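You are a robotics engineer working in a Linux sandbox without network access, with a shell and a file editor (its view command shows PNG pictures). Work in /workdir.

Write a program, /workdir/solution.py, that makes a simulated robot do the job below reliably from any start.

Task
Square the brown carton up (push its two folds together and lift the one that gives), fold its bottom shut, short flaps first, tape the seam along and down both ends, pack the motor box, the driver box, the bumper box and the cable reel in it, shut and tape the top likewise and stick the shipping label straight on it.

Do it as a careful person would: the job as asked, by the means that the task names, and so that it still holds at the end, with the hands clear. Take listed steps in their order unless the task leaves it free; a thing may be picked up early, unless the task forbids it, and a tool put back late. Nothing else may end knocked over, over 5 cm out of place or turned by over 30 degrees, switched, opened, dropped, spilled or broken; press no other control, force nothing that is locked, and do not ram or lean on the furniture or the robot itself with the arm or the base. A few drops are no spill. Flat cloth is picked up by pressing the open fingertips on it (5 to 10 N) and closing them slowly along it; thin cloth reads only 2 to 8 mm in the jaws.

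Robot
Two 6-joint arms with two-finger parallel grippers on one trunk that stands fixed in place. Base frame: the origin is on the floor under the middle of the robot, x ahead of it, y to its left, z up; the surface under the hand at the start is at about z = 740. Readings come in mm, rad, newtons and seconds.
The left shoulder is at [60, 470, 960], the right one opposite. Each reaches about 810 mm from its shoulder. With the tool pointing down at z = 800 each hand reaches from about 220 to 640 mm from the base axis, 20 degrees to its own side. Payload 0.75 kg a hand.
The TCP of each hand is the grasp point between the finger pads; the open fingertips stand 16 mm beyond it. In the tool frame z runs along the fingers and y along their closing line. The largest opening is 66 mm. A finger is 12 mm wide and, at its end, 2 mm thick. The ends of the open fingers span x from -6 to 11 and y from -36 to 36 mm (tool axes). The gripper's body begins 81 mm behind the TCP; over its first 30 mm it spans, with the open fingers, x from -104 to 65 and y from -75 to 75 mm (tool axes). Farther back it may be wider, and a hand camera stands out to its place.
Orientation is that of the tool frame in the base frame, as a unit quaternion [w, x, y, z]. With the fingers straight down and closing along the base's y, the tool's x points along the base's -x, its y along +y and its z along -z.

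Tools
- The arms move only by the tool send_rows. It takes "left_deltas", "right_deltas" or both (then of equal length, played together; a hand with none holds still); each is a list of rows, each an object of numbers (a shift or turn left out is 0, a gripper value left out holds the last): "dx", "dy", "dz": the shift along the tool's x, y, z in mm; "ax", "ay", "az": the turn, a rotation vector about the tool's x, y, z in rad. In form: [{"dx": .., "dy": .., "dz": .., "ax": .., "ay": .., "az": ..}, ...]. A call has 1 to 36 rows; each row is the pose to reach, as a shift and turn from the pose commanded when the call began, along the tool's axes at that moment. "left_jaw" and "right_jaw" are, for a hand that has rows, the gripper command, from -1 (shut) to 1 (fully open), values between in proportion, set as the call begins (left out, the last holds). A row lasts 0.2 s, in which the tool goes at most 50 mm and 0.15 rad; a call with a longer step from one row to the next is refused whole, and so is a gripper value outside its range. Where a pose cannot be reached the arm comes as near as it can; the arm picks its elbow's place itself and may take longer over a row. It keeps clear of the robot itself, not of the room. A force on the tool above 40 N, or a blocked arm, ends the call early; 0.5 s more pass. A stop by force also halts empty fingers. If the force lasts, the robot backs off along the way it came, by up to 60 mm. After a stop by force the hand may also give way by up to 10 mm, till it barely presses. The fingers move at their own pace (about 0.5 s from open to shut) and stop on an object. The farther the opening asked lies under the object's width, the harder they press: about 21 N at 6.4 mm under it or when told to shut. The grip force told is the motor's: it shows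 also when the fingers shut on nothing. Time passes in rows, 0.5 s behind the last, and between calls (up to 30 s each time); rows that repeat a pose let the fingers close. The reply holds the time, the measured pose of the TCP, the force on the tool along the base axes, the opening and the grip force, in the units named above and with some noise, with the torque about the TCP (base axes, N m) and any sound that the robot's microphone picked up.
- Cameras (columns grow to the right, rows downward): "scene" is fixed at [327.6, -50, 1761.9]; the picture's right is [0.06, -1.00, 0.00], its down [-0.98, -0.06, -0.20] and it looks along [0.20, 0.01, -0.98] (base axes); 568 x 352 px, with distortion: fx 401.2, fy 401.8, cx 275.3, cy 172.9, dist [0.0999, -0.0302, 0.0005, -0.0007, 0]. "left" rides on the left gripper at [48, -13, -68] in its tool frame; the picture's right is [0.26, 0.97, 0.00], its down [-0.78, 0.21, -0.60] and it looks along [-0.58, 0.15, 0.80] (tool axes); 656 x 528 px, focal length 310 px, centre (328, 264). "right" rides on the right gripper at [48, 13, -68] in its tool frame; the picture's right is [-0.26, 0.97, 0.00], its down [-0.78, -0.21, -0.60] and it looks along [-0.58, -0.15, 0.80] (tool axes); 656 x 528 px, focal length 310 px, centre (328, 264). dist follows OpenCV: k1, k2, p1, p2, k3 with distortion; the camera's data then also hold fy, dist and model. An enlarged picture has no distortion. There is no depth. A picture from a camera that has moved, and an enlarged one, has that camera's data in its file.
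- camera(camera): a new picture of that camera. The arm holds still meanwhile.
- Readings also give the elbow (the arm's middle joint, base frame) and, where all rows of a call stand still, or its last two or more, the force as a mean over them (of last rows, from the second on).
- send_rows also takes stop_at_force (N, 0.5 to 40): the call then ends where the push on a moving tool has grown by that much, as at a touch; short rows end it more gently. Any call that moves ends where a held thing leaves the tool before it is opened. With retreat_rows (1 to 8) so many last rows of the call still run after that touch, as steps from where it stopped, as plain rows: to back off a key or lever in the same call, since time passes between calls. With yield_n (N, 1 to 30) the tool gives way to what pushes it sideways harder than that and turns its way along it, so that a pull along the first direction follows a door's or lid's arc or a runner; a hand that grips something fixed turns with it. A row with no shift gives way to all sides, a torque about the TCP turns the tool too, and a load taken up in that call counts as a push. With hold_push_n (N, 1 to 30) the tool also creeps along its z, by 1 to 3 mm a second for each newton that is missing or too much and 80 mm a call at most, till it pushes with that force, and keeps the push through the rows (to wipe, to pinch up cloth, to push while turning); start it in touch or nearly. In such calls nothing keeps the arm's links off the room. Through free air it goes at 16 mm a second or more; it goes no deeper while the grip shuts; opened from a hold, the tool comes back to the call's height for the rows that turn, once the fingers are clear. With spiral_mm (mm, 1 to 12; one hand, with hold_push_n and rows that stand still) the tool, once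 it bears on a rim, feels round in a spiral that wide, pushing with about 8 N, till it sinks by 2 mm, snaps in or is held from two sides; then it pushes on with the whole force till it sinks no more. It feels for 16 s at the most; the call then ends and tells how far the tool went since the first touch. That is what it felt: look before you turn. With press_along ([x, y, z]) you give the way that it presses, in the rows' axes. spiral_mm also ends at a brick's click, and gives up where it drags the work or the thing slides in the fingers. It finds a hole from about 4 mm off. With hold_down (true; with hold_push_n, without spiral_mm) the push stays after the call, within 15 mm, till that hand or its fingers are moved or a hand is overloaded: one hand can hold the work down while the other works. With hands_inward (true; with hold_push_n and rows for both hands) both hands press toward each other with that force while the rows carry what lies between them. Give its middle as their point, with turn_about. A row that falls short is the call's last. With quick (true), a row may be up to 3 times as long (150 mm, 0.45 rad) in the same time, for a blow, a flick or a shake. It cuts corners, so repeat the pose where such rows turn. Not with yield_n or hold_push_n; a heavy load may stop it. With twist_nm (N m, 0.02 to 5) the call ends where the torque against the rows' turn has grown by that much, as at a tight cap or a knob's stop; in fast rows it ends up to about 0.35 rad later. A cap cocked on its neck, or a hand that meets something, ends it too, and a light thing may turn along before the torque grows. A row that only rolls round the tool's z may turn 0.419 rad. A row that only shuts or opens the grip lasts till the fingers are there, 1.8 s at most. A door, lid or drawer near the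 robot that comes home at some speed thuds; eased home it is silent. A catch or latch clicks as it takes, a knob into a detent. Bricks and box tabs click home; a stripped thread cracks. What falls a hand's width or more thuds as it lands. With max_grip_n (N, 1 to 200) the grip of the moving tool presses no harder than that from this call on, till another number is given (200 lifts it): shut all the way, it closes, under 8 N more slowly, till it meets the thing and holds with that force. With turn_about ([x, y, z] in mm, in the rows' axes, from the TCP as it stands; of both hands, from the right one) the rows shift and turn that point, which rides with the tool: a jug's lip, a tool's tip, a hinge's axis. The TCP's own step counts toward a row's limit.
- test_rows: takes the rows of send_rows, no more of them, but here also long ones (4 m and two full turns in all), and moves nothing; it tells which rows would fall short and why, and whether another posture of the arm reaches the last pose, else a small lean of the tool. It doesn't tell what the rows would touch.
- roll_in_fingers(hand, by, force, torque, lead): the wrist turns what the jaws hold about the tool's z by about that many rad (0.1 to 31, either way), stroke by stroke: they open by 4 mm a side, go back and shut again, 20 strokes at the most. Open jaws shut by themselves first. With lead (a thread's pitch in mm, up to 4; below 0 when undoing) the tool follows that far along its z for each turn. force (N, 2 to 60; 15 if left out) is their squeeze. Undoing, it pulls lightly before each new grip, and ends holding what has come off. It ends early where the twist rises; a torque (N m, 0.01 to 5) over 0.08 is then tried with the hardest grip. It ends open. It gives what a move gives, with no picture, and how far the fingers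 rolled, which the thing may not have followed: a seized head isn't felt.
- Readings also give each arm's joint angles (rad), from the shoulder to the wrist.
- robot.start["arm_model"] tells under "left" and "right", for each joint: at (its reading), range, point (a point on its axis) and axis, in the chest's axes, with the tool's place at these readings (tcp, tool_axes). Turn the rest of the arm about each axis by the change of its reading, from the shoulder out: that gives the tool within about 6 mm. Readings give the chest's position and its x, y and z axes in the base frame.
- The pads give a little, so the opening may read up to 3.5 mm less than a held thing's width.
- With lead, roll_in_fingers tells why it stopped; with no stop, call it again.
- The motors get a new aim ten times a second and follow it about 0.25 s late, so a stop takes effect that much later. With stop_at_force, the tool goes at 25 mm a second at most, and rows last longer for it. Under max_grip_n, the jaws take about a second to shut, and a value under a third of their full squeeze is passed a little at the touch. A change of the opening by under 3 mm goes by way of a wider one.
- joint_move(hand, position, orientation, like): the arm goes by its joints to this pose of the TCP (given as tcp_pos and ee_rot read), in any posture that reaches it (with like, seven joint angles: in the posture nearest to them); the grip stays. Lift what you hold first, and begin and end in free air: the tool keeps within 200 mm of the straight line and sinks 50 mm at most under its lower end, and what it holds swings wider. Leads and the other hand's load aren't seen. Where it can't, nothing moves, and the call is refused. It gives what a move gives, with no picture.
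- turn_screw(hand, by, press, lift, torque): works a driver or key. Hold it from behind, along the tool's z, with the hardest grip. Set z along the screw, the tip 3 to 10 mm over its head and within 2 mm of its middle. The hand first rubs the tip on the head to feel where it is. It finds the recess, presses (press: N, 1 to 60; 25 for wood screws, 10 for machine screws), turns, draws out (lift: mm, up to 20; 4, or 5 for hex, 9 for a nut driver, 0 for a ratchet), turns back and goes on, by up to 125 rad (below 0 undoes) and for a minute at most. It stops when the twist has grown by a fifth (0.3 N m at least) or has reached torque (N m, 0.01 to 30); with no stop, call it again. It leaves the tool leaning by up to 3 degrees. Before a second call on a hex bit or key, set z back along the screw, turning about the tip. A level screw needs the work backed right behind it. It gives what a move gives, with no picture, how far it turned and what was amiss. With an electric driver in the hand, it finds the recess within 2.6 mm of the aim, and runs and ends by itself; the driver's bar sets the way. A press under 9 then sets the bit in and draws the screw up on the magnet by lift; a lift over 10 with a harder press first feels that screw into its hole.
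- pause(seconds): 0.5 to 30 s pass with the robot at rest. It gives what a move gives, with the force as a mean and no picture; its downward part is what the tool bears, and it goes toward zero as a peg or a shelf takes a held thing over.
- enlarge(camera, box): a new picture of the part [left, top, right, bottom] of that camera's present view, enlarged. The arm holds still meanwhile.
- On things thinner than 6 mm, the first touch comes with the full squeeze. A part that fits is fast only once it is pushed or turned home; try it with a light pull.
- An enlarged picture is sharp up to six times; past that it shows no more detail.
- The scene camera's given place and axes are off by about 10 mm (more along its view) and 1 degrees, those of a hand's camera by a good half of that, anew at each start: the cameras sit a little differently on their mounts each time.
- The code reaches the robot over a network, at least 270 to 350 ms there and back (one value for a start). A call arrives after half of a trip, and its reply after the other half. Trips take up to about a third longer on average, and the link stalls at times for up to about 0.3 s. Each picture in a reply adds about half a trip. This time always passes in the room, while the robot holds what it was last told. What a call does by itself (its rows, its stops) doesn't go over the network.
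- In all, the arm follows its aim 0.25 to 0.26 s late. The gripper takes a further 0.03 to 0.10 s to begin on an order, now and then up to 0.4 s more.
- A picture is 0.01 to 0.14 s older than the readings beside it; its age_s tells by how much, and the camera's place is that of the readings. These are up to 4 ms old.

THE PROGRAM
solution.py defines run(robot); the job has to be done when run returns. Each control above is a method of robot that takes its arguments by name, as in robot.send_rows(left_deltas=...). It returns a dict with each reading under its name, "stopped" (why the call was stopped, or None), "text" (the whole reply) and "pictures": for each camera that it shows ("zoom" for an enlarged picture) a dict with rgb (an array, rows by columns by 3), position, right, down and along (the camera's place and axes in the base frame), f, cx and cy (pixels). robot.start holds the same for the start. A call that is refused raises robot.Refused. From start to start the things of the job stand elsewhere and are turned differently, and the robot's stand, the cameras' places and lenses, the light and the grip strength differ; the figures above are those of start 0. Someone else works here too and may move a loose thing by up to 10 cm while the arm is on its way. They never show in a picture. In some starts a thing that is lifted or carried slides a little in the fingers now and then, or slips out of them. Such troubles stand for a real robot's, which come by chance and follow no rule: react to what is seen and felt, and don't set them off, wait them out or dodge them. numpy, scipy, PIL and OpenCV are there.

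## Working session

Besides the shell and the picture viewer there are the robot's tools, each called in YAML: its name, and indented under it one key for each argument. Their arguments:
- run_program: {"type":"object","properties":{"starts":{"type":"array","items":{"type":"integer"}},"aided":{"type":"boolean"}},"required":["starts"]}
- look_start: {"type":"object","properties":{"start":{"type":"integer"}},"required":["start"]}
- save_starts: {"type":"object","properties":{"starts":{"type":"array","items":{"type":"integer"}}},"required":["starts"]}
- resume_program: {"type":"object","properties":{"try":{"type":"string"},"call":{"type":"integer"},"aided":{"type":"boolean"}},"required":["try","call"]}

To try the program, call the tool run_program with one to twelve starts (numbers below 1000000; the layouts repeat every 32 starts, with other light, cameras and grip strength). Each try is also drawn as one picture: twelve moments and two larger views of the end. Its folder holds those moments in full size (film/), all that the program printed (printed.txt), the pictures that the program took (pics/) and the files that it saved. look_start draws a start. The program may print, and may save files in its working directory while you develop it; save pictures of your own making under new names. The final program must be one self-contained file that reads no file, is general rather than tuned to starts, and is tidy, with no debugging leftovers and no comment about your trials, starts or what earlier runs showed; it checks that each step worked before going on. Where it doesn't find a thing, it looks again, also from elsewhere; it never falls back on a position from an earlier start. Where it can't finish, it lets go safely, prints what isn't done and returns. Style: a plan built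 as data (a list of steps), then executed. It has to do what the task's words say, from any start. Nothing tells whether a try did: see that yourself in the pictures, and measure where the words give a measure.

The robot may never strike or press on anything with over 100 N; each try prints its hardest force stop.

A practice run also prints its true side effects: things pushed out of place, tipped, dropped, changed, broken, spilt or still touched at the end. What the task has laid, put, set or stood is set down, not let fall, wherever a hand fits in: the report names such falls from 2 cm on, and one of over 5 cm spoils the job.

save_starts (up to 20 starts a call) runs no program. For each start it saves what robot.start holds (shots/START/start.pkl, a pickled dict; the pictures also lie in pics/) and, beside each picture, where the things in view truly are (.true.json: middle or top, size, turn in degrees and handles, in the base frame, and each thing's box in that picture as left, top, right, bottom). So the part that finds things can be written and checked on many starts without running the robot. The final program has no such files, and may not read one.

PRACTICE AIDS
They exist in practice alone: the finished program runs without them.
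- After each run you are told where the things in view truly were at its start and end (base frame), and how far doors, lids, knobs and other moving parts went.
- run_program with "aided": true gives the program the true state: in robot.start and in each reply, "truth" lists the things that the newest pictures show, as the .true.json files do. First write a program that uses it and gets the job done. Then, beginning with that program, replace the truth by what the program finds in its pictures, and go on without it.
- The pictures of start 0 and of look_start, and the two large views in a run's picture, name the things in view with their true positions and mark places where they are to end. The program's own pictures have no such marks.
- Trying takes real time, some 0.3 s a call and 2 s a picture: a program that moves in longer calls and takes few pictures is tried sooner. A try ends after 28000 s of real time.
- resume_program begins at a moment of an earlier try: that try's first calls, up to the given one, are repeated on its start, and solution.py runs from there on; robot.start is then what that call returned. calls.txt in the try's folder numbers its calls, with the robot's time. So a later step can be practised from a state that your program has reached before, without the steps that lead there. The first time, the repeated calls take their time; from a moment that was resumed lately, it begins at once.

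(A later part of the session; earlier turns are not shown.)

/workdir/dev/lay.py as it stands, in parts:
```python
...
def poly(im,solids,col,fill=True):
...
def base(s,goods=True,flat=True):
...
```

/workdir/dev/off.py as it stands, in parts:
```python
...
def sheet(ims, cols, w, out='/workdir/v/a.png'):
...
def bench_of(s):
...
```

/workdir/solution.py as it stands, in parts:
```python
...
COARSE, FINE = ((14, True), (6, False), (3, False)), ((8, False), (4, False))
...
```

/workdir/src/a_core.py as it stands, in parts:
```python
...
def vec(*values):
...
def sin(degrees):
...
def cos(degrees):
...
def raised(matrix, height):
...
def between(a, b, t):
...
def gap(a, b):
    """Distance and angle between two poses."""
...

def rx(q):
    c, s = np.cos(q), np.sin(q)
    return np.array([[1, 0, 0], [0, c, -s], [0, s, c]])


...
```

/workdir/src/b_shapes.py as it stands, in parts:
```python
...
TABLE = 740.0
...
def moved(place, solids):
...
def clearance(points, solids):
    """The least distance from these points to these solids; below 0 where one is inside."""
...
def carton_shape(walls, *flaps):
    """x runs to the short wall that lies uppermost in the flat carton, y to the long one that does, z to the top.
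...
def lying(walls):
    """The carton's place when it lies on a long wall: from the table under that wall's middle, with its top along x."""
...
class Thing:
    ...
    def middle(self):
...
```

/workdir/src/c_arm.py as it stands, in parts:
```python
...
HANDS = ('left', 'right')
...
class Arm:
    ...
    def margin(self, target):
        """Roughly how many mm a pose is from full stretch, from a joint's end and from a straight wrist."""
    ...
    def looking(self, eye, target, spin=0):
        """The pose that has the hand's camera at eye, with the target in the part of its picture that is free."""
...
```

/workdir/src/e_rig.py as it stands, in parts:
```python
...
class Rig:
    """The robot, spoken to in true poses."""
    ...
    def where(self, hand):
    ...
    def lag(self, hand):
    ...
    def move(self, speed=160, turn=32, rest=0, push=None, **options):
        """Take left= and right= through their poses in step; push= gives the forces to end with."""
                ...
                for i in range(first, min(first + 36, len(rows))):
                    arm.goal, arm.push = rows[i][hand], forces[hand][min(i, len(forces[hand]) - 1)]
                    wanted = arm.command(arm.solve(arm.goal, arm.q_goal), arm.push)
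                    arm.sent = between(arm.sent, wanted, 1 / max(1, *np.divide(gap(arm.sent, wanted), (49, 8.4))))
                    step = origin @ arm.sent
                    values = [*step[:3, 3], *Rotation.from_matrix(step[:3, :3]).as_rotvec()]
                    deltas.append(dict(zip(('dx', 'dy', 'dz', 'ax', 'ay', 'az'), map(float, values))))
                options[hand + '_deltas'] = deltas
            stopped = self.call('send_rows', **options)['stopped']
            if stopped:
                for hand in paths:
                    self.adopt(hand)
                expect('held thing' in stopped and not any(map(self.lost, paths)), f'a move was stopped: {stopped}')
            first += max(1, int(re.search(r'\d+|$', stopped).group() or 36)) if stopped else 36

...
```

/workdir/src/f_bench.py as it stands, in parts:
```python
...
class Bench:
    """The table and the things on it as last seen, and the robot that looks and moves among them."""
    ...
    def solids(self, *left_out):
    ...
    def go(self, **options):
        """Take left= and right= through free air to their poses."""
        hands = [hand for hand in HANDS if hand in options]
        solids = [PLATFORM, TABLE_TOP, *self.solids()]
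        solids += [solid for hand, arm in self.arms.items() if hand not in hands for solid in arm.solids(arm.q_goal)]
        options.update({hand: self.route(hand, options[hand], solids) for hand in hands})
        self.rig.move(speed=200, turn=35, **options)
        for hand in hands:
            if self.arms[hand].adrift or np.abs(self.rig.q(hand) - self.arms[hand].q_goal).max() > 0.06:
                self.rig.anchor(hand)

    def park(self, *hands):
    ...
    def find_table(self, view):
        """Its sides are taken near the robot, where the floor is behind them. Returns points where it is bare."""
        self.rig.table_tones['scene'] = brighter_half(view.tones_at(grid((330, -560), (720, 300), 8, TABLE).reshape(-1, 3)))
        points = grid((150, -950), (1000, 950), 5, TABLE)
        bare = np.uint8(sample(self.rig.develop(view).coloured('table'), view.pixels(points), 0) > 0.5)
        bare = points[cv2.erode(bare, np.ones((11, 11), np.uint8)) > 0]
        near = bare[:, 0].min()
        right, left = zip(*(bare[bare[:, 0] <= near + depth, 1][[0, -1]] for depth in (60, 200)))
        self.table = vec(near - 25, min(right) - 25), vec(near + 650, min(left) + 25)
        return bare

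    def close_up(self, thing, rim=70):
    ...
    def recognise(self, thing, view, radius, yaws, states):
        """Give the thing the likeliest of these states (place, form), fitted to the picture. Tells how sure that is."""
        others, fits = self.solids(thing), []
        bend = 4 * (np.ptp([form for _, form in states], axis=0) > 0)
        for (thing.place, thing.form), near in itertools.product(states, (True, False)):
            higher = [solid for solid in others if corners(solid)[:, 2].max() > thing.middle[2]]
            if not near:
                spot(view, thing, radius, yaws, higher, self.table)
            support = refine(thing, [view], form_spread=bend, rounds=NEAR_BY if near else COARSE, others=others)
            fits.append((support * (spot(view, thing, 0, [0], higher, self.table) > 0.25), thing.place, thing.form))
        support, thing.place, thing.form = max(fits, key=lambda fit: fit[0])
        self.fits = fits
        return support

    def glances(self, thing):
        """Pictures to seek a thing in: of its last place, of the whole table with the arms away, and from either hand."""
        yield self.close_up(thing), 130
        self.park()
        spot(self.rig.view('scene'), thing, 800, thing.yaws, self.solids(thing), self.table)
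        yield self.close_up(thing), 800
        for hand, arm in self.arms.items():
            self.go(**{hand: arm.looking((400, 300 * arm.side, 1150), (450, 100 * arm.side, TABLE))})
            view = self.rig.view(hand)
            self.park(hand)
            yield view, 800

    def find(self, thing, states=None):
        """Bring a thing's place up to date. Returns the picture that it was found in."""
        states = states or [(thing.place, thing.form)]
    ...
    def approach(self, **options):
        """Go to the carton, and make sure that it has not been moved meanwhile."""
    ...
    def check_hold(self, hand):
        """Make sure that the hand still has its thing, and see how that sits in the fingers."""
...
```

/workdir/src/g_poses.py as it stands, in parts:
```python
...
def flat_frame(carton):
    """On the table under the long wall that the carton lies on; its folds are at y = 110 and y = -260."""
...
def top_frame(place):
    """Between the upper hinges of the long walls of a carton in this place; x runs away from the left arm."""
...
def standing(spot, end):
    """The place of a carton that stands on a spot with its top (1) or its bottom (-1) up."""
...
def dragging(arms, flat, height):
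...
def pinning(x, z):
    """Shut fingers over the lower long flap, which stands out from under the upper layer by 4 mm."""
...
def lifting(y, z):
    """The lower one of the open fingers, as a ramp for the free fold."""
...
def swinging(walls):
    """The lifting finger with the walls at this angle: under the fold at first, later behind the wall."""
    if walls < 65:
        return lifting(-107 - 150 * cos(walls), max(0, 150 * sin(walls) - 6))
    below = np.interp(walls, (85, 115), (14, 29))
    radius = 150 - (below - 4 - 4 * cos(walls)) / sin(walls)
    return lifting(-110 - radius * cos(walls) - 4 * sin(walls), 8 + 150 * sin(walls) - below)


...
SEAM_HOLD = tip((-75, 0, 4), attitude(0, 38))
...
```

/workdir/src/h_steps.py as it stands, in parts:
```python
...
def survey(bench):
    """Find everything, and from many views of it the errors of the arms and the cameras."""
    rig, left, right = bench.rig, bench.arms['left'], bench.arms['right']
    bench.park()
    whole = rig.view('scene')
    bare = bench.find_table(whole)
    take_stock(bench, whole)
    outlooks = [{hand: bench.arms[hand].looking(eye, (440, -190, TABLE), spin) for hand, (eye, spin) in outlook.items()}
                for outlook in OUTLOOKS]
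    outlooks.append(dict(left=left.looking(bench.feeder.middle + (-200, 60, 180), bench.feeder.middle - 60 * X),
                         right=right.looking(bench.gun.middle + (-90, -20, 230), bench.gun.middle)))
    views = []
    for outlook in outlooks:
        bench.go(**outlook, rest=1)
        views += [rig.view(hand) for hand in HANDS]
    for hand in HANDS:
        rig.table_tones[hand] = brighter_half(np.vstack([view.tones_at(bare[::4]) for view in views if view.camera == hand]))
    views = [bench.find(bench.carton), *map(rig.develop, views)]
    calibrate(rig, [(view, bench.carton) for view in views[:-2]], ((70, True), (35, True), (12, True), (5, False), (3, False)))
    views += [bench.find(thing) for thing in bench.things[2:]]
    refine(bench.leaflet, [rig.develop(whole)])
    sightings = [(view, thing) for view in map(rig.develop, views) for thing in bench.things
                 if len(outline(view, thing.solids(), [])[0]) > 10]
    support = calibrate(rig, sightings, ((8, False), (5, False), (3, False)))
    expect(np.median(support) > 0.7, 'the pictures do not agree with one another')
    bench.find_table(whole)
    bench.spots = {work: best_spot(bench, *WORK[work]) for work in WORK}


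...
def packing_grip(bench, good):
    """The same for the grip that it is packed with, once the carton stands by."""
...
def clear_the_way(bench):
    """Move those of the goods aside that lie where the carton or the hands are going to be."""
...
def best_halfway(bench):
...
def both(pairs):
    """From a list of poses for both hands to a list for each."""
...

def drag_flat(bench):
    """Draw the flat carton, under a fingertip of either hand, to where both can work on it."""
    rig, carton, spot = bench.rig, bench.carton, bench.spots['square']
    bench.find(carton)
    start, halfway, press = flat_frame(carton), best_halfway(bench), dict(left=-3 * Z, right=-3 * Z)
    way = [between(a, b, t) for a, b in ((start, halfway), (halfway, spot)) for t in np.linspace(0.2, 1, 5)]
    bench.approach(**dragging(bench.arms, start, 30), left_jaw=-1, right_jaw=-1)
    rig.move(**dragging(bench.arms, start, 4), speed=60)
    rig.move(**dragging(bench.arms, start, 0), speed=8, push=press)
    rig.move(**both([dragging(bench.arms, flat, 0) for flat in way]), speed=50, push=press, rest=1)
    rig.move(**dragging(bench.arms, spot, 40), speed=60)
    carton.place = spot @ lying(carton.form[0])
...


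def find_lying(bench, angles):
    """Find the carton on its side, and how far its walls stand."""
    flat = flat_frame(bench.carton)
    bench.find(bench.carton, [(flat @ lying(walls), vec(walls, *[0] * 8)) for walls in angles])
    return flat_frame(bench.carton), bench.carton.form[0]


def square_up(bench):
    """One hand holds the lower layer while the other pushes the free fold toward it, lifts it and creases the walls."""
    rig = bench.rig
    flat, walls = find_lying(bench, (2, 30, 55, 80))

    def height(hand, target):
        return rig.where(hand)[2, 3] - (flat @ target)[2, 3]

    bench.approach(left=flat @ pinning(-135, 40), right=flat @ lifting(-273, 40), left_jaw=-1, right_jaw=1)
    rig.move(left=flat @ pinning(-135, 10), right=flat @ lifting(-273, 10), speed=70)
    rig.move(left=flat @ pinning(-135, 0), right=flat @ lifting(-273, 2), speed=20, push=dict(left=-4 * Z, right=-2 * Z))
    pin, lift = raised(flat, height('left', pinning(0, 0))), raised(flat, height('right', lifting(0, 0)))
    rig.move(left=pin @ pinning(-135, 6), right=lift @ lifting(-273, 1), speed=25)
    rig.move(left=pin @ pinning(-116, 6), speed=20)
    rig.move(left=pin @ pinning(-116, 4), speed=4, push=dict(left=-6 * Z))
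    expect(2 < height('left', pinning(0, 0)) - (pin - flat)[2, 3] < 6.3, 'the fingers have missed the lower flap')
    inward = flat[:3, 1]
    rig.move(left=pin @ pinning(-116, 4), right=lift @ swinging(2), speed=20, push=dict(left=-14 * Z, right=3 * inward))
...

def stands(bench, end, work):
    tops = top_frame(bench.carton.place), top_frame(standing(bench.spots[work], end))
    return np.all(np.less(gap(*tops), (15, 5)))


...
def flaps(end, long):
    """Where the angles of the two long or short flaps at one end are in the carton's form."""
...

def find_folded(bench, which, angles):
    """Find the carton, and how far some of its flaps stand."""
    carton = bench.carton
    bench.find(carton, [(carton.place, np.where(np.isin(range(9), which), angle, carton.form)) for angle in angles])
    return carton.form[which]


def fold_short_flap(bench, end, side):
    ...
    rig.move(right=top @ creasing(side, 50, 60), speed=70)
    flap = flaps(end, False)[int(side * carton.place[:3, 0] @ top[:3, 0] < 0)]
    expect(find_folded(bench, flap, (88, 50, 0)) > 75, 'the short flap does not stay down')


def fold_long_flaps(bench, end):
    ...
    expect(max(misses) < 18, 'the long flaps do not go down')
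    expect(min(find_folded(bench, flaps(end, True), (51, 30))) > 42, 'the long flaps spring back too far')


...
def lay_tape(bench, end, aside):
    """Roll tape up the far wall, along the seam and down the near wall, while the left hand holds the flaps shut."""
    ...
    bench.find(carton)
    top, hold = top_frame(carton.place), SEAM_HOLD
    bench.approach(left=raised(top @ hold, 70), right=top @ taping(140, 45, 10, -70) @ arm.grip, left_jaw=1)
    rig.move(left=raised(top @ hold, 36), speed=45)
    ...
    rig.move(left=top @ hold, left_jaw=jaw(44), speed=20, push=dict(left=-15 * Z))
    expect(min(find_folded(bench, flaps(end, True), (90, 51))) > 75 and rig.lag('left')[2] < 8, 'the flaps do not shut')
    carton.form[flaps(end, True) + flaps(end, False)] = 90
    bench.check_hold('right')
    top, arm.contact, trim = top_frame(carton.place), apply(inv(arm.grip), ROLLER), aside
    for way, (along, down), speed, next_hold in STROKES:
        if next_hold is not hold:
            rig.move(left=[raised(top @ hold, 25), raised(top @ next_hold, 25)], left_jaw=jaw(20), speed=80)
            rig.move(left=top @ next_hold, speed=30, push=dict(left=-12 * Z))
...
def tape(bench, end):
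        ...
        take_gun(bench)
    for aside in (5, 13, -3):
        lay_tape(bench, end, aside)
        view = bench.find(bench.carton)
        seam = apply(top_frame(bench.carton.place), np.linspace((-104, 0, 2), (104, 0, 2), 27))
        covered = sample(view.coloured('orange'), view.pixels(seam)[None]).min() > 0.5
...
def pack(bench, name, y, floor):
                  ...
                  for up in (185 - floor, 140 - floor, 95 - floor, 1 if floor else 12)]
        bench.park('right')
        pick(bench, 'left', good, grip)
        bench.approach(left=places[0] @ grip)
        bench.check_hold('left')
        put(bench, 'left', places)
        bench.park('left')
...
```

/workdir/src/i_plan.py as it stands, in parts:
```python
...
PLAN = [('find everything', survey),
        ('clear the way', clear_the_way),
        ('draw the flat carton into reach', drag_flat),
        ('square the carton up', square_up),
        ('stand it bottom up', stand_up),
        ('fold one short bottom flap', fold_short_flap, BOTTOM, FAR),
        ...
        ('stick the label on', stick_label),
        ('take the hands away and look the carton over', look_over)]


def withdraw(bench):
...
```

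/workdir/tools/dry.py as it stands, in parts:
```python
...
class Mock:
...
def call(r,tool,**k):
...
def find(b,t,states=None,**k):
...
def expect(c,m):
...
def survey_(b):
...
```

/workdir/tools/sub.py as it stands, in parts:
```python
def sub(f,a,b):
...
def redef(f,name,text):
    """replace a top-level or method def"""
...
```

```bash
cd /workdir && cat tools/dry.py dev/stubs.py; cat dev/off.py | head -70; cat tools/par.sh
```

```text
# kinematic dry run of the plan: dry.py [layouts]
import sys
exec(open('/workdir/dev/lay.py').read().replace("if __name__=='__main__'","if 0"))
import traceback
def caller():
    for f in traceback.extract_stack()[::-1]:
        if f.filename.endswith(('h_steps.py','i_plan.py')): return f'{f.name}:{f.lineno}'
    return '-'
class Mock:
    class Refused(Exception): pass
    def __getattr__(s,n):
        def f(**k):
            W['t']+=0.35+k.get('seconds',0.5)+0.2*len(k.get('left_deltas') or k.get('right_deltas') or []); W['n']+=1
            r=dict(B.rig.reading,stopped=None,heard=['rip'])
            for h,a in B.arms.items():
                r[h+'_joint angles']=np.insert(a.q_goal,2,0)
                if h+'_jaw' in k: r[h+'_width']=(k[h+'_jaw']+1)*33 or (48 if 'pick' in caller() else 22 if 'take_gun' in caller() else 3 if 'stand_up' in caller() else 0)
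            return r
        return f
def note(kind,v,lim):
    k=(kind,caller())
    if v<lim: N[k]=min(N.get(k,1e9),v)
FINE_BODY={h:cloud(Arm(h).body,12) for h in HANDS}
_cmd=Arm.command
def command(a,q,push):
    if B:
        note(f'jump {a.name[0]}{np.round(q[3:],1)}',-np.abs(q-a.q_goal).max(),-1); note(f'limit {a.name[0]}{np.minimum(q-Q_MIN,Q_MAX-q).argmin()}',np.minimum(q-Q_MIN,Q_MAX-q).min(),.02)
        P=a.swept([a.true_pose(q)],B.rig.width(a.name)); o=B.arms['left' if a.name=='right' else 'right']
        note('plat '+a.name[0],clearance(np.vstack([P,cloud(a.solids(q)[-2:-1],60)]),[PLATFORM]),-8)
        for t in B.things:
            if t is not a.thing and t is not o.thing and norm(t.middle-P.mean(0))<520:
                own=t is B.carton or (t is B.gun and 'gun' in caller()) or (t is B.feeder and 'take_label' in caller()) or (t.name in B.goods and caller()[:3] in('pic','put'))
                Q=apply(a.true_pose(q),FINE_BODY[a.name]) if own else P; S=t.solids(); c=clearance(Q,S)
                if c<3 and not(t is B.carton and caller()[:5] in('fold_','stand','shift','squar','drag_') and not any(f.name=='go' for f in traceback.extract_stack())):
                    j=np.argmin([clearance(Q,[x]) for x in S]); Q=Q[(np.abs(within(S[j],Q))-S[j].half).max(1)<3]; i=np.argmin([clearance(x[None],[S[j]]) for x in Q]); p=apply(inv(a.true_pose(q)),Q[i])
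                    part=[n for n,x in zip(('rail','wrist','cam','back'),a.body) if clearance(p[None],[x])<.1] or ['fing']
                    note(f'{a.name[0]}.{part[0]}-{t.name.split()[-1]}{j}',c,2)
        R.setdefault(a.name,[]).append((P,a.solids(q)))
    return _cmd(a,q,push)
Arm.command=command
_call=Rig.call
def call(r,tool,**k):
    if R:
        n=max(map(len,R.values()))
        for h,a in B.arms.items(): R.setdefault(h,[(a.swept([a.goal],r.width(h)),a.solids(a.q_goal))]*n)
        for (p,s),(p2,s2) in zip(R['left'],R['right']):
            if norm(p.mean(0)-p2.mean(0))<600: note('arms',min(clearance(p,s2),clearance(p2,s)),18)
        R.clear()
    return _call(r,tool,**k)
Rig.call=call
def find(b,t,states=None,**k):
    W['t']+=1
    if states: t.place,t.form=states[0]
Bench.find=find
Bench.approach=lambda b,**k:b.go(**k)
for n in 'confirm check_hold'.split(): setattr(Bench,n,lambda *a,**k:None)
exec(open('/workdir/dev/stubs.py').read())
def expect(c,m):
    if not c and m not in OKAY: note('EXPECT '+m,0,1)
def survey_(b):
    b.park(); b.spots={w:best_spot(b,*WORK[w]) for w in WORK}
PLAN[0]=('survey',survey_)
for s in [int(x) for x in sys.argv[1:]] or range(32):
    B=None; b=bench_of(s); b.rig.robot=Mock(); B=b; N={}; R={}; W=dict(t=0,n=0); picks=0
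    for name,step,*a in PLAN:
        try: step(b,*a)
        except Trouble as e: N[('TROUBLE '+str(e),name+' '+' '.join(f'{f.name}:{f.lineno}' for f in traceback.extract_tb(e.__traceback__) if 'h_steps' in f.filename))]=0
    print(s,f"t={W['t']:.0f} n={W['n']}",[[int(v) for v in (*p[:2,3],heading(p[:,0]))] for p in list(b.spots.values())[1:]],'; '.join(f'{k[0]}@{k[1]} {v:.2g}' for k,v in N.items()),flush=True)
OKAY=()
PLAN[9]=('tape',lay_tape,-1,5); PLAN[20]=('tape',lay_tape,1,5)
# offline helpers: exec(open('dev/off.py').read())
import os; os.environ['OMP_NUM_THREADS'] = os.environ['OPENBLAS_NUM_THREADS'] = '1'
import glob, pickle, json, time, sys
from PIL import Image
for _f in sorted(glob.glob('/workdir/src/[a-y]_*.py')): exec(compile(open(_f).read(), _f, 'exec'))
np.set_printoptions(precision=1, suppress=True, linewidth=200)
def things(s):
    T = {}
    for c in ('scene', 'left', 'right'):
        for t in json.load(open(f'/workdir/shots/{s}/pics/000_{c}.true.json'))['things']: T[t['name']] = t
    return T
def start(s): return pickle.load(open(f'/workdir/shots/{s}/start.pkl', 'rb'))
class Stub:
    def __init__(s, st): s.start = st
def shots(run):
    S = pickle.load(open(f'/workdir/runs/{run}/shots.pkl', 'rb'))
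    F = sorted((f for f in glob.glob(f'/workdir/runs/{run}/pics/*.png') if '/000_' not in f), key=lambda f: int(os.path.basename(f).split('_')[0]))[-len(S):]
    for s, f in zip(S, F): s['picture']['rgb'] = np.array(Image.open(f).convert('RGB')); s['file'] = f
    return S
def sheet(ims, cols, w, out='/workdir/v/a.png'):
    ims = [np.dstack([np.uint8(np.clip(i, 0, 1) * 255)] * 3) if i.ndim == 2 else i for i in ims]
    ims = [cv2.resize(i, (w, i.shape[0] * w // i.shape[1]), interpolation=cv2.INTER_AREA) for i in ims]
    rows = [ims[i:i + cols] for i in range(0, len(ims), cols)]
    W = np.zeros((sum(max(len(i) for i in r) for r in rows), w * cols, 3), np.uint8); y = 0
    for r in rows:
        for k, i in enumerate(r): W[y:y + len(i), k * w:k * w + w] = i
        y += max(len(i) for i in r)
    Image.fromarray(W).save(out)
def true_flat(T):
    t = T['brown carton inside']; return flat_pose(*t['top'][:2], TABLE, t['yaw'] + 90) @ pose((42, 0, 0))
os.system('rm -f /workdir/v/a.png')
def mkview(rig, s):
    r = s['reading']; v = View(s['camera'], s['picture'], {h: np.delete(r[h + '_joint angles'], 2) for h in HANDS}, {h: r[h + '_width'] for h in HANDS}); v.rgb = s['picture']['rgb']; v.truth = {t['name']: t for t in s.get('truth') or []}
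    return rig.develop(v)
PAL = np.uint8([(200, 200, 150), (150, 150, 120), (130, 80, 30), (255, 255, 255), (255, 120, 200), (0, 80, 255), (255, 0, 0), (255, 140, 0), (0, 200, 0), (0, 0, 0)])
def labels(v): return np.uint8(PAL[v.colours] * (1 - .5 * v.hidden[..., None]) + v.hidden[..., None] * (0, 60, 60))
def draw(v, ts, k=2, crop=None):
    im = cv2.resize(v.rgb, None, fx=k, fy=k, interpolation=cv2.INTER_CUBIC); P = []
    for t in ts:
        e = Edges(v, t, 2, False, [s for o in ts if o is not t for s in o.solids()]); P += list(e.pixels)
        for p, ok in zip(e.pixels, np.any((e.weights > .2) & (abs(e.offsets) < 1.3), 1)): cv2.circle(im, tuple(np.int32(np.round((p + .5) * k - .5))), k // 2 + 1, (0, 255, 0) if ok else (255, 0, 255), -1)
    if crop and P:
        c = (np.min(P, 0) + np.max(P, 0)) / 2 * k; r = int(np.ptp(P, axis=0).max() * k * .6); im = cv2.getRectSubPix(im, (2 * r, 2 * r), tuple(np.round(c) + .5))
    return im
def bench_of(s):
    d = pickle.loads(s['state']); st = dict(d['reading']); st['pictures'] = dict(scene=dict(d['scene'], rgb=np.zeros((352, 568, 3), np.uint8)))
    b = Bench(Rig(Stub(st))); T = {t.name: t for t in (b.carton, b.leaflet, b.feeder, b.gun, b.label, *b.goods.values())}
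    for n, (p, f) in d['things'].items(): T[n].place, T[n].form = p, f
    b.things = [T[n] for n in d['on']]; b.__dict__.update(d['bench']); b.rig.set_errors(d['errors']); b.rig.table_tones = d['tones']
    for h, a in d['arms'].items(): b.arms[h].__dict__.update(a, thing=T.get(a['thing']))
    for h, a in b.arms.items():
        if a.thing: a.thing.place = b.rig.where(h) @ inv(a.grip)
    return b, mkview(b.rig, s)
import re
_d = open('/workdir/dev/dbg.py').read(); exec(_d[_d.index('SIDES = '):_d.index('def versus')])
def full_carton(v, b):
    """true place and form of the carton in a shot, in the program's own frame (fitted)"""
    try: K, f = true_carton(v.truth)
    except Exception: return None, None
    if K is None or sum(n.startswith('brown carton') for n in v.truth) < 5: return None, None
    return K, np.where(np.isnan(f), b.carton.form, f)
#!/bin/bash
# par.sh "cmd" args... : run cmd on the args in two halves
C=$1; shift; A=("$@"); a=(); b=(); for i in "${!A[@]}"; do (( i % 2 )) && b+=("${A[$i]}") || a+=("${A[$i]}"); done
$C "${a[@]}" > /tmp/p0.txt 2>&1 & $C "${b[@]}" > /tmp/p1.txt 2>&1; wait; cat /tmp/p0.txt /tmp/p1.txt
```

```bash
cd /workdir && python3 - <<'E'
exec(open('tools/sub.py').read())
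sub('g',"max(0, 150 * sin(walls) - 6))","max(3, 150 * sin(walls) - 6))")
sub('h',"""    bench.approach(left=flat @ pinning(-135, 40), right=flat @ lifting(-273, 40), left_jaw=-1, right_jaw=1)
    rig.move(left=flat @ pinning(-135, 10), right=flat @ lifting(-273, 10), speed=70)
    rig.move(left=flat @ pinning(-135, 0), right=flat @ lifting(-273, 2), speed=20, push=dict(left=-4 * Z, right=-2 * Z))
""","""    bench.approach(left=flat @ pinning(-137, 40), right=flat @ lifting(-274, 40), left_jaw=-1, right_jaw=1)
    rig.move(left=flat @ pinning(-137, 10), right=flat @ lifting(-274, 10), speed=70)
    rig.move(left=flat @ pinning(-137, 0), right=flat @ lifting(-274, 2), speed=20, push=dict(left=-4 * Z, right=-2 * Z))
""")
sub('h',"""    rig.move(left=pin @ pinning(-135, 6), right=lift @ lifting(-273, 1), speed=25)
    rig.move(left=pin @ pinning(-116, 6), speed=20)
""","""    rig.move(left=[pin @ pinning(x, 5) for x in (-137, -130)], right=[lift @ lifting(y, 4) for y in (-274, -270)], speed=20)
    rig.move(left=pin @ pinning(-116, 5.8 - rig.lag('left')[2]), speed=20)
""")
sub('h',"dict(left=-3 * Z, right=-3 * Z)","dict(left=-4 * Z, right=-4 * Z)")
sub('f',"        self.fits = fits\n","")
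E
time tools/par.sh "python3 tools/dry.py" $(seq 0 31) | sort -n | cut -c1-420
```

```text
                                           ~~~~~~~^^^^^^^^^^^^^^^^^^^^^^
                                           ~~~~~~~^^^^^^^^^^^^^^^^^^^^^^
                   [*others, *(solid for other in things if other is not thing for solid in other.solids())])
                   [*others, *(solid for other in things if other is not thing for solid in other.solids())])
                   ^^^^^^^^^^^^^^^^^^^^^^^^^^^^^^^^^^^^^^^^^^^^^^^^^^^^^^^^^^^^^^^^^^^^^^^^^^^^^^^^^^^^^^^^^^
                   ^^^^^^^^^^^^^^^^^^^^^^^^^^^^^^^^^^^^^^^^^^^^^^^^^^^^^^^^^^^^^^^^^^^^^^^^^^^^^^^^^^^^^^^^^^
                   ~~~~~~^^^^^^^^^^^^^^^^^^^^^^^^^^^^^^^^^^^^^^^^^^^^^^^^^^^^^^^^^^^^^^^^^^^^^^^^^^^^^^^^^^^^^^^^^^^^^^^^^
                   ~~~~~~^^^^^^^^^^^^^^^^^^^^^^^^^^^^^^^^^^^^^^^^^^^^^^^^^^^^^^^^^^^^^^^^^^^^^^^^^^^^^^^^^^^^^^^^^^^^^^^^^
                ^^^^^^^^^^
                ^^^^^^^^^^
             ~~~~~^^^^^^^^^^^^^^^^^^^^^^^^^^^^^^^
             ~~~~~^^^^^^^^^^^^^^^^^^^^^^^^^^^^^^^
           ~~~~~~~~~~~~~~~^^^^^^^^^^^^^^^^^^^^^^^^^^^^^^^^^^^^^^^^^^^^^^^^^^^
           ~~~~~~~~~~~~~~~^^^^^^^^^^^^^^^^^^^^^^^^^^^^^^^^^^^^^^^^^^^^^^^^^^^
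         ~~~~^^^^^^
         ~~~~^^^^^^
    expect(bench.recognise(label, view, 60, label.yaws, [(spot, label.form)]) > 0.5, 'the label is not on the carton')
    expect(bench.recognise(label, view, 60, label.yaws, [(spot, label.form)]) > 0.5, 'the label is not on the carton')
    eye, rows = view.place[:3, 3], []
    eye, rows = view.place[:3, 3], []
    found = [Edges(view, thing, reach, by_colour,
    found = [Edges(view, thing, reach, by_colour,
    return np.mean(adjust([(view, thing) for view in views], change, [*spread, *(0 * form + form_spread)], rounds, others))
    return np.mean(adjust([(view, thing) for view in views], change, [*spread, *(0 * form + form_spread)], rounds, others))
    self.index, self.local, self.normals = outline(view, solids, others)
    self.index, self.local, self.normals = outline(view, solids, others)
    support = refine(thing, [view], form_spread=bend, rounds=NEAR_BY if near else COARSE, others=others)
    support = refine(thing, [view], form_spread=bend, rounds=NEAR_BY if near else COARSE, others=others)
    try: step(b,*a)
    try: step(b,*a)
  File "/workdir/src/d_sight.py", line 121, in outline
  File "/workdir/src/d_sight.py", line 121, in outline
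  File "/workdir/src/d_sight.py", line 157, in __init__
  File "/workdir/src/d_sight.py", line 157, in __init__
  File "/workdir/src/d_sight.py", line 208, in adjust
  File "/workdir/src/d_sight.py", line 208, in adjust
  File "/workdir/src/d_sight.py", line 233, in refine
  File "/workdir/src/d_sight.py", line 233, in refine
  File "/workdir/src/f_bench.py", line 99, in recognise
  File "/workdir/src/f_bench.py", line 99, in recognise
  File "/workdir/src/h_steps.py", line 493, in look_over
  File "/workdir/src/h_steps.py", line 493, in look_over
  File "/workdir/tools/dry.py", line 66, in <module>
  File "/workdir/tools/dry.py", line 66, in <module>
AttributeError: 'NoneType' object has no attribute 'place'
AttributeError: 'NoneType' object has no attribute 'place'
Traceback (most recent call last):
Traceback (most recent call last):
real	0m17.471s
user	0m33.206s
sys	0m0.166s
```

```bash
cd /workdir && cat dev/lay.py
```

```text
exec(open('/workdir/dev/off.py').read())
L=pickle.load(open('/workdir/dev/layouts.pkl','rb'))
SZ={'motor box':(52,48,38),'driver box':(72,48,22),'bumper box':(66,46,32),'cable reel':(54,54,34)}
def px(p): p=np.asarray(p); return np.int32(np.column_stack([(520-p[:,1])*.3,(900-p[:,0])*.3])*8)
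def canvas(): return np.full((255,400,3),255,np.uint8)
def poly(im,solids,col,fill=True):
    for s in solids:
        h=cv2.convexHull(px(corners(s) if isinstance(s,Solid) else s))
        cv2.fillConvexPoly(im,h,col,cv2.LINE_AA,3) if fill else cv2.polylines(im,[h],True,col,1,cv2.LINE_AA,3)
def base(s,goods=True,flat=True):
    l=L[s]; im=canvas(); t=l['table']
    poly(im,[block((t[0],1000),t[1:],(0,1))],(235,225,190)); poly(im,[block((0,175),(-800,800),(0,1))],(120,120,120)); poly(im,[drum(60,470,20,(0,1)),drum(60,-470,20,(0,1))],(0,0,0))
    poly(im,moved(flat_pose(*l['leaflet'][:2],740,l['leaflet'][2]),leaflet_shape(270)),(180,180,220))
    poly(im,moved(flat_pose(*l['gun'][:2],769,l['gun'][2]),gun_shape()),(220,0,0))
    if flat: poly(im,[block((-124,124),(-260,110),(0,1),flat_pose(*l['flat'][:2],740,l['flat'][2]))],(190,140,90))
    P=flat_pose(*l['label'][:2],815,l['label'][2]); poly(im,moved(P,feeder_shape()),(40,40,40)); poly(im,moved(P,label_shape()),(200,200,200))
    if goods:
        for n,g in l['goods'].items(): poly(im,moved(flat_pose(*g[:2],750,g[2]),box_shape(*SZ[n])),(0,100,255))
    cv2.putText(im,str(s),(4,20),0,.7,(0,0,0),2); return im
if __name__=='__main__': sheet([base(s) for s in range(32)],5,400)
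GUNFIX={8:(547,-396,3),28:(535,-530,5)}
def bench_of(s):
    l=L[s]; b=Bench(Rig(Stub(start(s)))); t=l['table']; b.table=vec(t[0],t[2]-1200),vec(1000,t[2])
    b.leaflet.place=flat_pose(*l['leaflet'][:2],740,l['leaflet'][2]); b.leaflet.form[0]=270
    b.gun.place=flat_pose(*l['gun'][:2],769,l['gun'][2]); b.feeder.place=flat_pose(*l['label'][:2],815.5,l['label'][2])
    b.carton.place=flat_pose(*l['flat'][:2],740,l['flat'][2])@lying(2)
    for n,g in l['goods'].items(): b.goods[n].place=flat_pose(*g[:2],b.goods[n].middle[2],g[2])
    b.things=[b.carton,b.leaflet,b.feeder,b.gun,*b.goods.values()]; return b
for s,g in GUNFIX.items(): L[s]['gun']=g
```

```bash
cd /workdir && python3 - <<'E'
exec(open('tools/sub.py').read())
redef('f','glances','''
    def glances(self, thing):
        """Pictures to seek a thing in: of its last place, of the whole table with the arms away, and from the hands."""
        yield self.close_up(thing), 130
        self.park()
        spot(self.rig.view('scene'), thing, 800, thing.yaws, self.solids(thing), self.table)
        yield self.close_up(thing), 800
        for y in (thing.middle[1], 200, -200):
            hand = HANDS[int(y < 0)]
            self.go(**{hand: self.arms[hand].looking((380, y, 1080), (450, y, TABLE))}, rest=1)
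            view = self.rig.view(hand)
            self.park(hand)
            yield view, 400
''')
redef('f','approach','''
    def glimpse(self):
        """The carton's place in one picture, taken with the hands at work; None if that does not show it."""
        carton = copy(self.carton)
        support = self.recognise(self.carton, self.close_up(carton), 20, [0], [(carton.place, carton.form)])
        seen, self.carton.place = self.carton.place, carton.place
        return seen if support > 0.4 else None

    def approach(self, **options):
        """Go to the carton, and make sure that it has not been moved meanwhile."""
        self.go(**options)
        seen = self.glimpse()
        expect(seen is not None and near(seen, self.carton.place, 6, 3), 'the carton has been moved')
''')
sub('f',"""        carton = copy(self.carton)
        support = self.recognise(self.carton, self.close_up(carton), 20, [0], [(carton.place, carton.form)])
        seen, self.carton.place = self.carton.place, carton.place
""","""        carton, known = self.carton, self.carton.place
        support = self.recognise(carton, self.close_up(carton), 20, [0], [(known, carton.form)])
        seen, carton.place = carton.place, known
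""")
sub('f',"for (thing.place, thing.form), near in itertools.product(states, (True, False)):","for (thing.place, thing.form), sought in itertools.product(states, (False, True)):")
sub('f',"            if not near:\n","            if sought:\n")
sub('f',"rounds=NEAR_BY if near else COARSE","rounds=COARSE if sought else NEAR_BY")
sub('f',"""        near = bare[:, 0].min()
        right, left = zip(*(bare[bare[:, 0] <= near + depth, 1][[0, -1]] for depth in (60, 200)))
        self.table = vec(near - 25, min(right) - 25), vec(near + 650, min(left) + 25)""","""        front = bare[:, 0].min()
        right, left = zip(*(bare[bare[:, 0] <= front + depth, 1][[0, -1]] for depth in (60, 200)))
        self.table = vec(front - 25, min(right) - 25), vec(front + 650, min(left) + 25)""")
sub('a','''def rx(q):''','''def near(a, b, distance, angle):
    return np.all(np.less(gap(a, b), (distance, angle)))


def rx(q):''')
sub('f',"""        hands = [hand for hand in HANDS if hand in options]
""","""        hands = [hand for hand in HANDS if hand in options]
        expect(all(self.arms[hand].margin(options[hand]) > -40 for hand in hands), 'the work is out of reach')
""")
sub('e',"""            stopped = self.call('send_rows', **options)['stopped']
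""","""            reply = self.call('send_rows', **options)
            stopped = reply['stopped']
            for hand in paths:
                self.arms[hand].adrift |= f'{hand} hand out of reach' in reply['text']
""")
redef('h','drag_flat','')
redef('h','find_lying','''
def find_lying(bench, angles):
    """Find the carton on its side, and how far its walls stand."""
    flat = flat_frame(bench.carton)
    bench.find(bench.carton, [(flat @ lying(walls), vec(walls, *[0] * 8)) for walls in angles])
    return flat_frame(bench.carton), bench.carton.form[0]


def drag_flat(bench):
    """Draw the flat carton, under a fingertip of either hand, to where both can work on it."""
    rig, carton, spot = bench.rig, bench.carton, bench.spots['square']
    start, _ = find_lying(bench, [2])
    halfway, press = best_halfway(bench), dict(left=-4 * Z, right=-4 * Z)
    way = [between(a, b, t) for a, b in ((start, halfway), (halfway, spot)) for t in np.linspace(0.2, 1, 5)]
    bench.approach(**dragging(bench.arms, start, 30), left_jaw=-1, right_jaw=-1)
    rig.move(**dragging(bench.arms, start, 4), speed=60)
    rig.move(**dragging(bench.arms, start, 0), speed=8, push=press)
    rig.move(**both([dragging(bench.arms, flat, 0) for flat in way]), speed=50, push=press, rest=1)
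    rig.move(**dragging(bench.arms, spot, 40), speed=60)
    carton.place = spot @ lying(2)
    expect(near(find_lying(bench, [2])[0], spot, 18, 5), 'the flat carton has not come along')
''')
sub('h',"""    rig = bench.rig
    flat, walls = find_lying(bench, (2, 30, 55, 80))

    def height(hand, target):
        return rig.where(hand)[2, 3] - (flat @ target)[2, 3]

    bench.approach(left=flat @ pinning(-137, 40), right=flat @ lifting(-274, 40), left_jaw=-1, right_jaw=1)
    rig.move(left=flat @ pinning(-137, 10), right=flat @ lifting(-274, 10), speed=70)
""","""    def height(hand, target):
        return rig.where(hand)[2, 3] - (flat @ target)[2, 3]

    rig = bench.rig
    flat, walls = find_lying(bench, (2, 30, 55, 80))
    if walls < 15 and not near(flat, bench.spots['square'], 25, 7):
        drag_flat(bench)
        flat = flat_frame(bench.carton)
    down = [flat @ lifting(-124 - 150 * cos(angle), 10 + 150 * sin(angle)) for angle in np.linspace(walls, 0, 4)]
    bench.approach(left=flat @ pinning(-137, 40), right=raised(down[0], 25), left_jaw=-1, right_jaw=1)
    rig.move(left=flat @ pinning(-137, 10), right=down, speed=70)
""")
redef('h','stands','''
def stands(bench, end, work):
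    return near(top_frame(bench.carton.place), top_frame(standing(bench.spots[work], end)), 15, 5)
''')
redef('h','find_folded','''
def find_folded(bench, which, angles):
    """Find the carton, with some of its flaps at about one of these angles. Returns the picture."""
    carton = bench.carton
    return bench.find(carton, [(carton.place, np.where(np.isin(range(9), which), angle, carton.form)) for angle in angles])
''')
sub('h',"""    flap = flaps(end, False)[int(side * carton.place[:3, 0] @ top[:3, 0] < 0)]
    expect(find_folded(bench, flap, (88, 50, 0)) > 75, 'the short flap does not stay down')
""","""    bench.park('right')
    flap = flaps(end, False)[int(side * carton.place[:3, 0] @ top[:3, 0] < 0)]
    find_folded(bench, flap, (88, 50, 0))
    expect(carton.form[flap] > 72, 'the short flap does not stay down')
""")
sub('h',"""    bench.find(carton)
    top = top_frame(carton.place)
    bench.approach(**folding""","""    find_folded(bench, flaps(end, True), (0, 25, 50))
    top = top_frame(carton.place)
    bench.approach(**folding""")
sub('h',"""    expect(min(find_folded(bench, flaps(end, True), (51, 30))) > 42, 'the long flaps spring back too far')
""","""    bench.park()
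    find_folded(bench, flaps(end, True), (51, 30))
    expect(min(carton.form[flaps(end, True)]) > 42, 'the long flaps spring back too far')
""")
sub('h',"""    bench.find(carton)
    top, hold = top_frame(carton.place), SEAM_HOLD
""","""    top, hold = top_frame(carton.place), SEAM_HOLD
""")
sub('h',"""    expect(min(find_folded(bench, flaps(end, True), (90, 51))) > 75 and rig.lag('left')[2] < 8, 'the flaps do not shut')
    carton.form[flaps(end, True) + flaps(end, False)] = 90
    bench.check_hold('right')
""","""    carton.form[flaps(end, True) + flaps(end, False)] = 90
    seen = bench.glimpse()
    expect(seen is not None and rig.lag('left')[2] < 8, 'the flaps do not shut')
    carton.place = seen
    bench.check_hold('right')
""")
sub('h',"""    for aside in (5, 13, -3):
        lay_tape(bench, end, aside)
        view = bench.find(bench.carton)
""","""    find_folded(bench, flaps(end, True), (51, 90))
    for aside in (5, 13, -3):
        lay_tape(bench, end, aside)
        view = find_folded(bench, flaps(end, True), (90, 51))
""")
redef('i','run','''
def attempt(bench, name, step, *arguments):
    try:
        step(bench, *arguments)
        return True
    except (Trouble, bench.rig.robot.Refused) as trouble:
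        print(f'Could not {name}: {trouble}')
        return False


def run(robot):
    bench = Bench(Rig(robot))
    for number, step in enumerate(PLAN):
        for _ in range(ATTEMPTS):
            if attempt(bench, *step):
                break
            attempt(bench, 'withdraw', withdraw) or attempt(bench, 'withdraw', withdraw)
        else:
            print('Not done: ' + '; '.join(name for name, *_ in PLAN[number:]))
            return
    print('Done.')
''')
sub('i',"""look_over)]
""","""look_over)]
ATTEMPTS = 5
""")
E
echo "PLAN.pop(); Bench.glimpse=lambda b:b.carton.place" >> dev/stubs.py; sed -i "s/stopped=None,heard/stopped=None,text='',heard/" tools/dry.py
time tools/par.sh "python3 tools/dry.py" $(seq 0 31) > /tmp/dry.txt;  sort -n /tmp/dry.txt | cut -c1-420
```

```text
0 t=849 n=256 [[444, -110, -43], [444, 52, -56]] 
1 t=775 n=235 [[420, -134, -42], [396, 10, -62]] 
2 t=825 n=248 [[420, -140, -42], [366, -8, -68]] l.wrist-carton5@take_label:470 -0.17; l.wrist-carton5@take_label:471 -0.17
3 t=814 n=245 [[414, -128, -46], [390, 10, -62]] l.fing-feeder0@set_down:101 0.29
4 t=764 n=227 [[444, -110, -43], [444, 46, -56]] TROUBLE the driver box lay where the left hand could not take it@pack the driver box pack:448 0
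5 t=842 n=255 [[408, -134, -48], [378, -2, -66]] 
6 t=812 n=244 [[414, -128, -46], [348, -32, -72]] plat r@take_gun:341 -16; plat r@take_gun:342 -16; plat r@put_gun_back:423 -14; plat r@put_gun_back:425 -14; plat r@put_gun_back:426 -11; TROUBLE the bumper box lay where the left hand could not take it@pack the bumper box pack:448 0
7 t=811 n=245 [[408, -128, -48], [396, 10, -62]] 
8 t=764 n=233 [[426, -110, -42], [396, 10, -62]] 
9 t=1055 n=325 [[420, -140, -42], [396, 10, -62]] EXPECT goods are left in the way@clear_the_way:144 0; TROUBLE the bumper box lay where the left hand could not take it@pack the bumper box pack:448 0
10 t=817 n=246 [[420, -140, -42], [408, 22, -59]] 
11 t=750 n=224 [[420, -128, -43], [396, 10, -62]] EXPECT goods are left in the way@clear_the_way:144 0; TROUBLE the cable reel lay where the left hand could not take it@pack the cable reel pack:448 0
12 t=829 n=254 [[420, -140, -42], [396, 10, -62]] 
13 t=808 n=247 [[444, -110, -43], [444, 52, -56]] 
14 t=1078 n=334 [[420, -140, -42], [396, 10, -62]] TROUBLE the bumper box lay where the left hand could not take it@pack the bumper box pack:448 0
15 t=836 n=255 [[420, -140, -42], [384, -2, -64]] 
16 t=791 n=237 [[420, -140, -42], [408, 22, -59]] 
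17 t=797 n=241 [[420, -140, -42], [396, 10, -62]] 
18 t=788 n=237 [[384, -146, -50], [396, 10, -62]] plat l@shift:262 -17; plat l@shift:267 -11; plat l@shift:269 -8.4; plat l@shift:270 -8.4
19 t=778 n=234 [[426, -104, -42], [408, 22, -59]] 
20 t=824 n=252 [[420, -128, -43], [396, 10, -62]] 
21 t=778 n=234 [[420, -140, -42], [402, 16, -59]] EXPECT goods are left in the way@clear_the_way:144 0; TROUBLE the bumper box lay where the left hand could not take it@pack the bumper box pack:448 0
22 t=808 n=247 [[426, -116, -42], [402, 16, -59]] 
23 t=845 n=255 [[420, -140, -42], [402, 16, -59]] 
24 t=809 n=245 [[420, -140, -42], [396, 10, -62]] l.back-carton5@pick:80 -0.77; l.back-carton5@pick:81 -0.77
25 t=844 n=253 [[420, -140, -42], [396, 10, -62]] 
26 t=799 n=245 [[420, -134, -42], [408, 22, -59]] l.fing-feeder0@pick:85 0.27
27 t=802 n=244 [[420, -134, -42], [396, 10, -62]] 
28 t=825 n=254 [[420, -140, -42], [408, 22, -59]] 
29 t=779 n=237 [[420, -134, -42], [402, 16, -59]] 
30 t=864 n=266 [[420, -140, -42], [384, -2, -64]] 
31 t=805 n=247 [[420, -140, -42], [372, -2, -66]] l.fing-feeder0@pick:85 0.27
real	4m40.861s
user	9m12.102s
sys	0m1.504s
```

```bash
cd /workdir && cat > /tmp/cl.py <<'E'
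import sys
A=[int(x) for x in sys.argv[1:]]; sys.argv=sys.argv[:1]
src=open('/workdir/tools/dry.py').read(); exec(src[:src.index('for s in [int(x)')])
def px(p): p=np.asarray(p); return np.int32(np.column_stack([(600-p[:,1])*.55,(800-p[:,0])*.55])*8)
def canvas(): return np.full((400,560,3),255,np.uint8)
ims=[]
_sd=set_down
def set_down(b,h,p): print('  ',h,b.arms[h].thing.name,p[:2,3]); _sd(b,h,p)
_h=handy
def handy(b,g,k,r):
    global K; K=k; return _h(b,g,k,r)
for s in A:
    B=None; b=bench_of(s); b.rig.robot=Mock(); B=b; N={}; R={}; W=dict(t=0,n=0)
    print(s,b.table); survey_(b); im=base(s,flat=False); clear_the_way(b)
    for p in px(K): cv2.circle(im,tuple(p//8),1,(0,150,0),-1)
    poly(im,moved(standing(b.spots['pack'],1),carton_shape(90,*[90]*4,*[0]*4)),(120,60,0),False)
    for g in b.goods.values(): poly(im,g.solids(),(255,0,255),False); cv2.putText(im,g.name[0],tuple(px([g.middle])[0]//8+(-4,4)),0,.5,(0,0,0),1); print('   ',g.name,round(clearance(K,g.solids())),round(packing_grip(b,g)[1]))
    ims.append(im)
sheet(ims,3,560)
E
python3 /tmp/cl.py 4 6 9 11 14 21 | awk '{printf "%s;", $0} /reel -?[0-9]+ -?[0-9]+$/{print ""}' | tr -s ' ' | cut -c1-500
```

```text
4 (array([ 330., -808.]), array([1000., 392.])); left bumper box [400. 340.]; bumper box 126 12; driver box 132 -49; motor box 74 12; cable reel 42 12;
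6 (array([ 174., -900.]), array([1000., 300.])); left driver box [300. 240.]; left motor box [400. 240.]; left cable reel [360. 160.]; bumper box 13 -103; driver box 61 12; motor box 96 12; cable reel 32 10;
9 (array([ 278., -856.]), array([1000., 344.])); left driver box [440. 280.]; left cable reel [480. 200.]; right bumper box [340. 40.]; right bumper box [340. 100.]; right bumper box [340. 120.]; right bumper box [340. 120.]; right bumper box [340. 120.]; right bumper box [340. 120.]; right bumper box [340. 120.]; right bumper box [340. 120.]; right bumper box [340. 120.]; right bumper box [340. 120.]; bumper box -8 -2; driver box 88 12; motor box 57 12; cable reel 47 12;
11 (array([ 230., -756.]), array([1000., 444.])); left bumper box [300. 380.]; bumper box 150 12; driver box 72 12; motor box 32 12; cable reel -4 -23;
14 (array([ 278., -856.]), array([1000., 344.])); left cable reel [340. 280.]; left driver box [440. 280.]; left motor box [480. 200.]; right bumper box [340. 140.]; right bumper box [340. 160.]; right bumper box [340. 160.]; right bumper box [340. 160.]; right bumper box [340. 160.]; right bumper box [340. 160.]; right bumper box [340. 160.]; right bumper box [340. 160.]; right bumper box [340. 160.]; bumper box 0 -1; driver box 88 10; motor box 44 12; cable reel 90 12;
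21 (array([ 278., -800.]), array([1000., 400.])); left motor box [480. 340.]; left cable reel [460. 200.]; bumper box -7 -137; driver box 91 12; motor box 161 12; cable reel 26 12;
```

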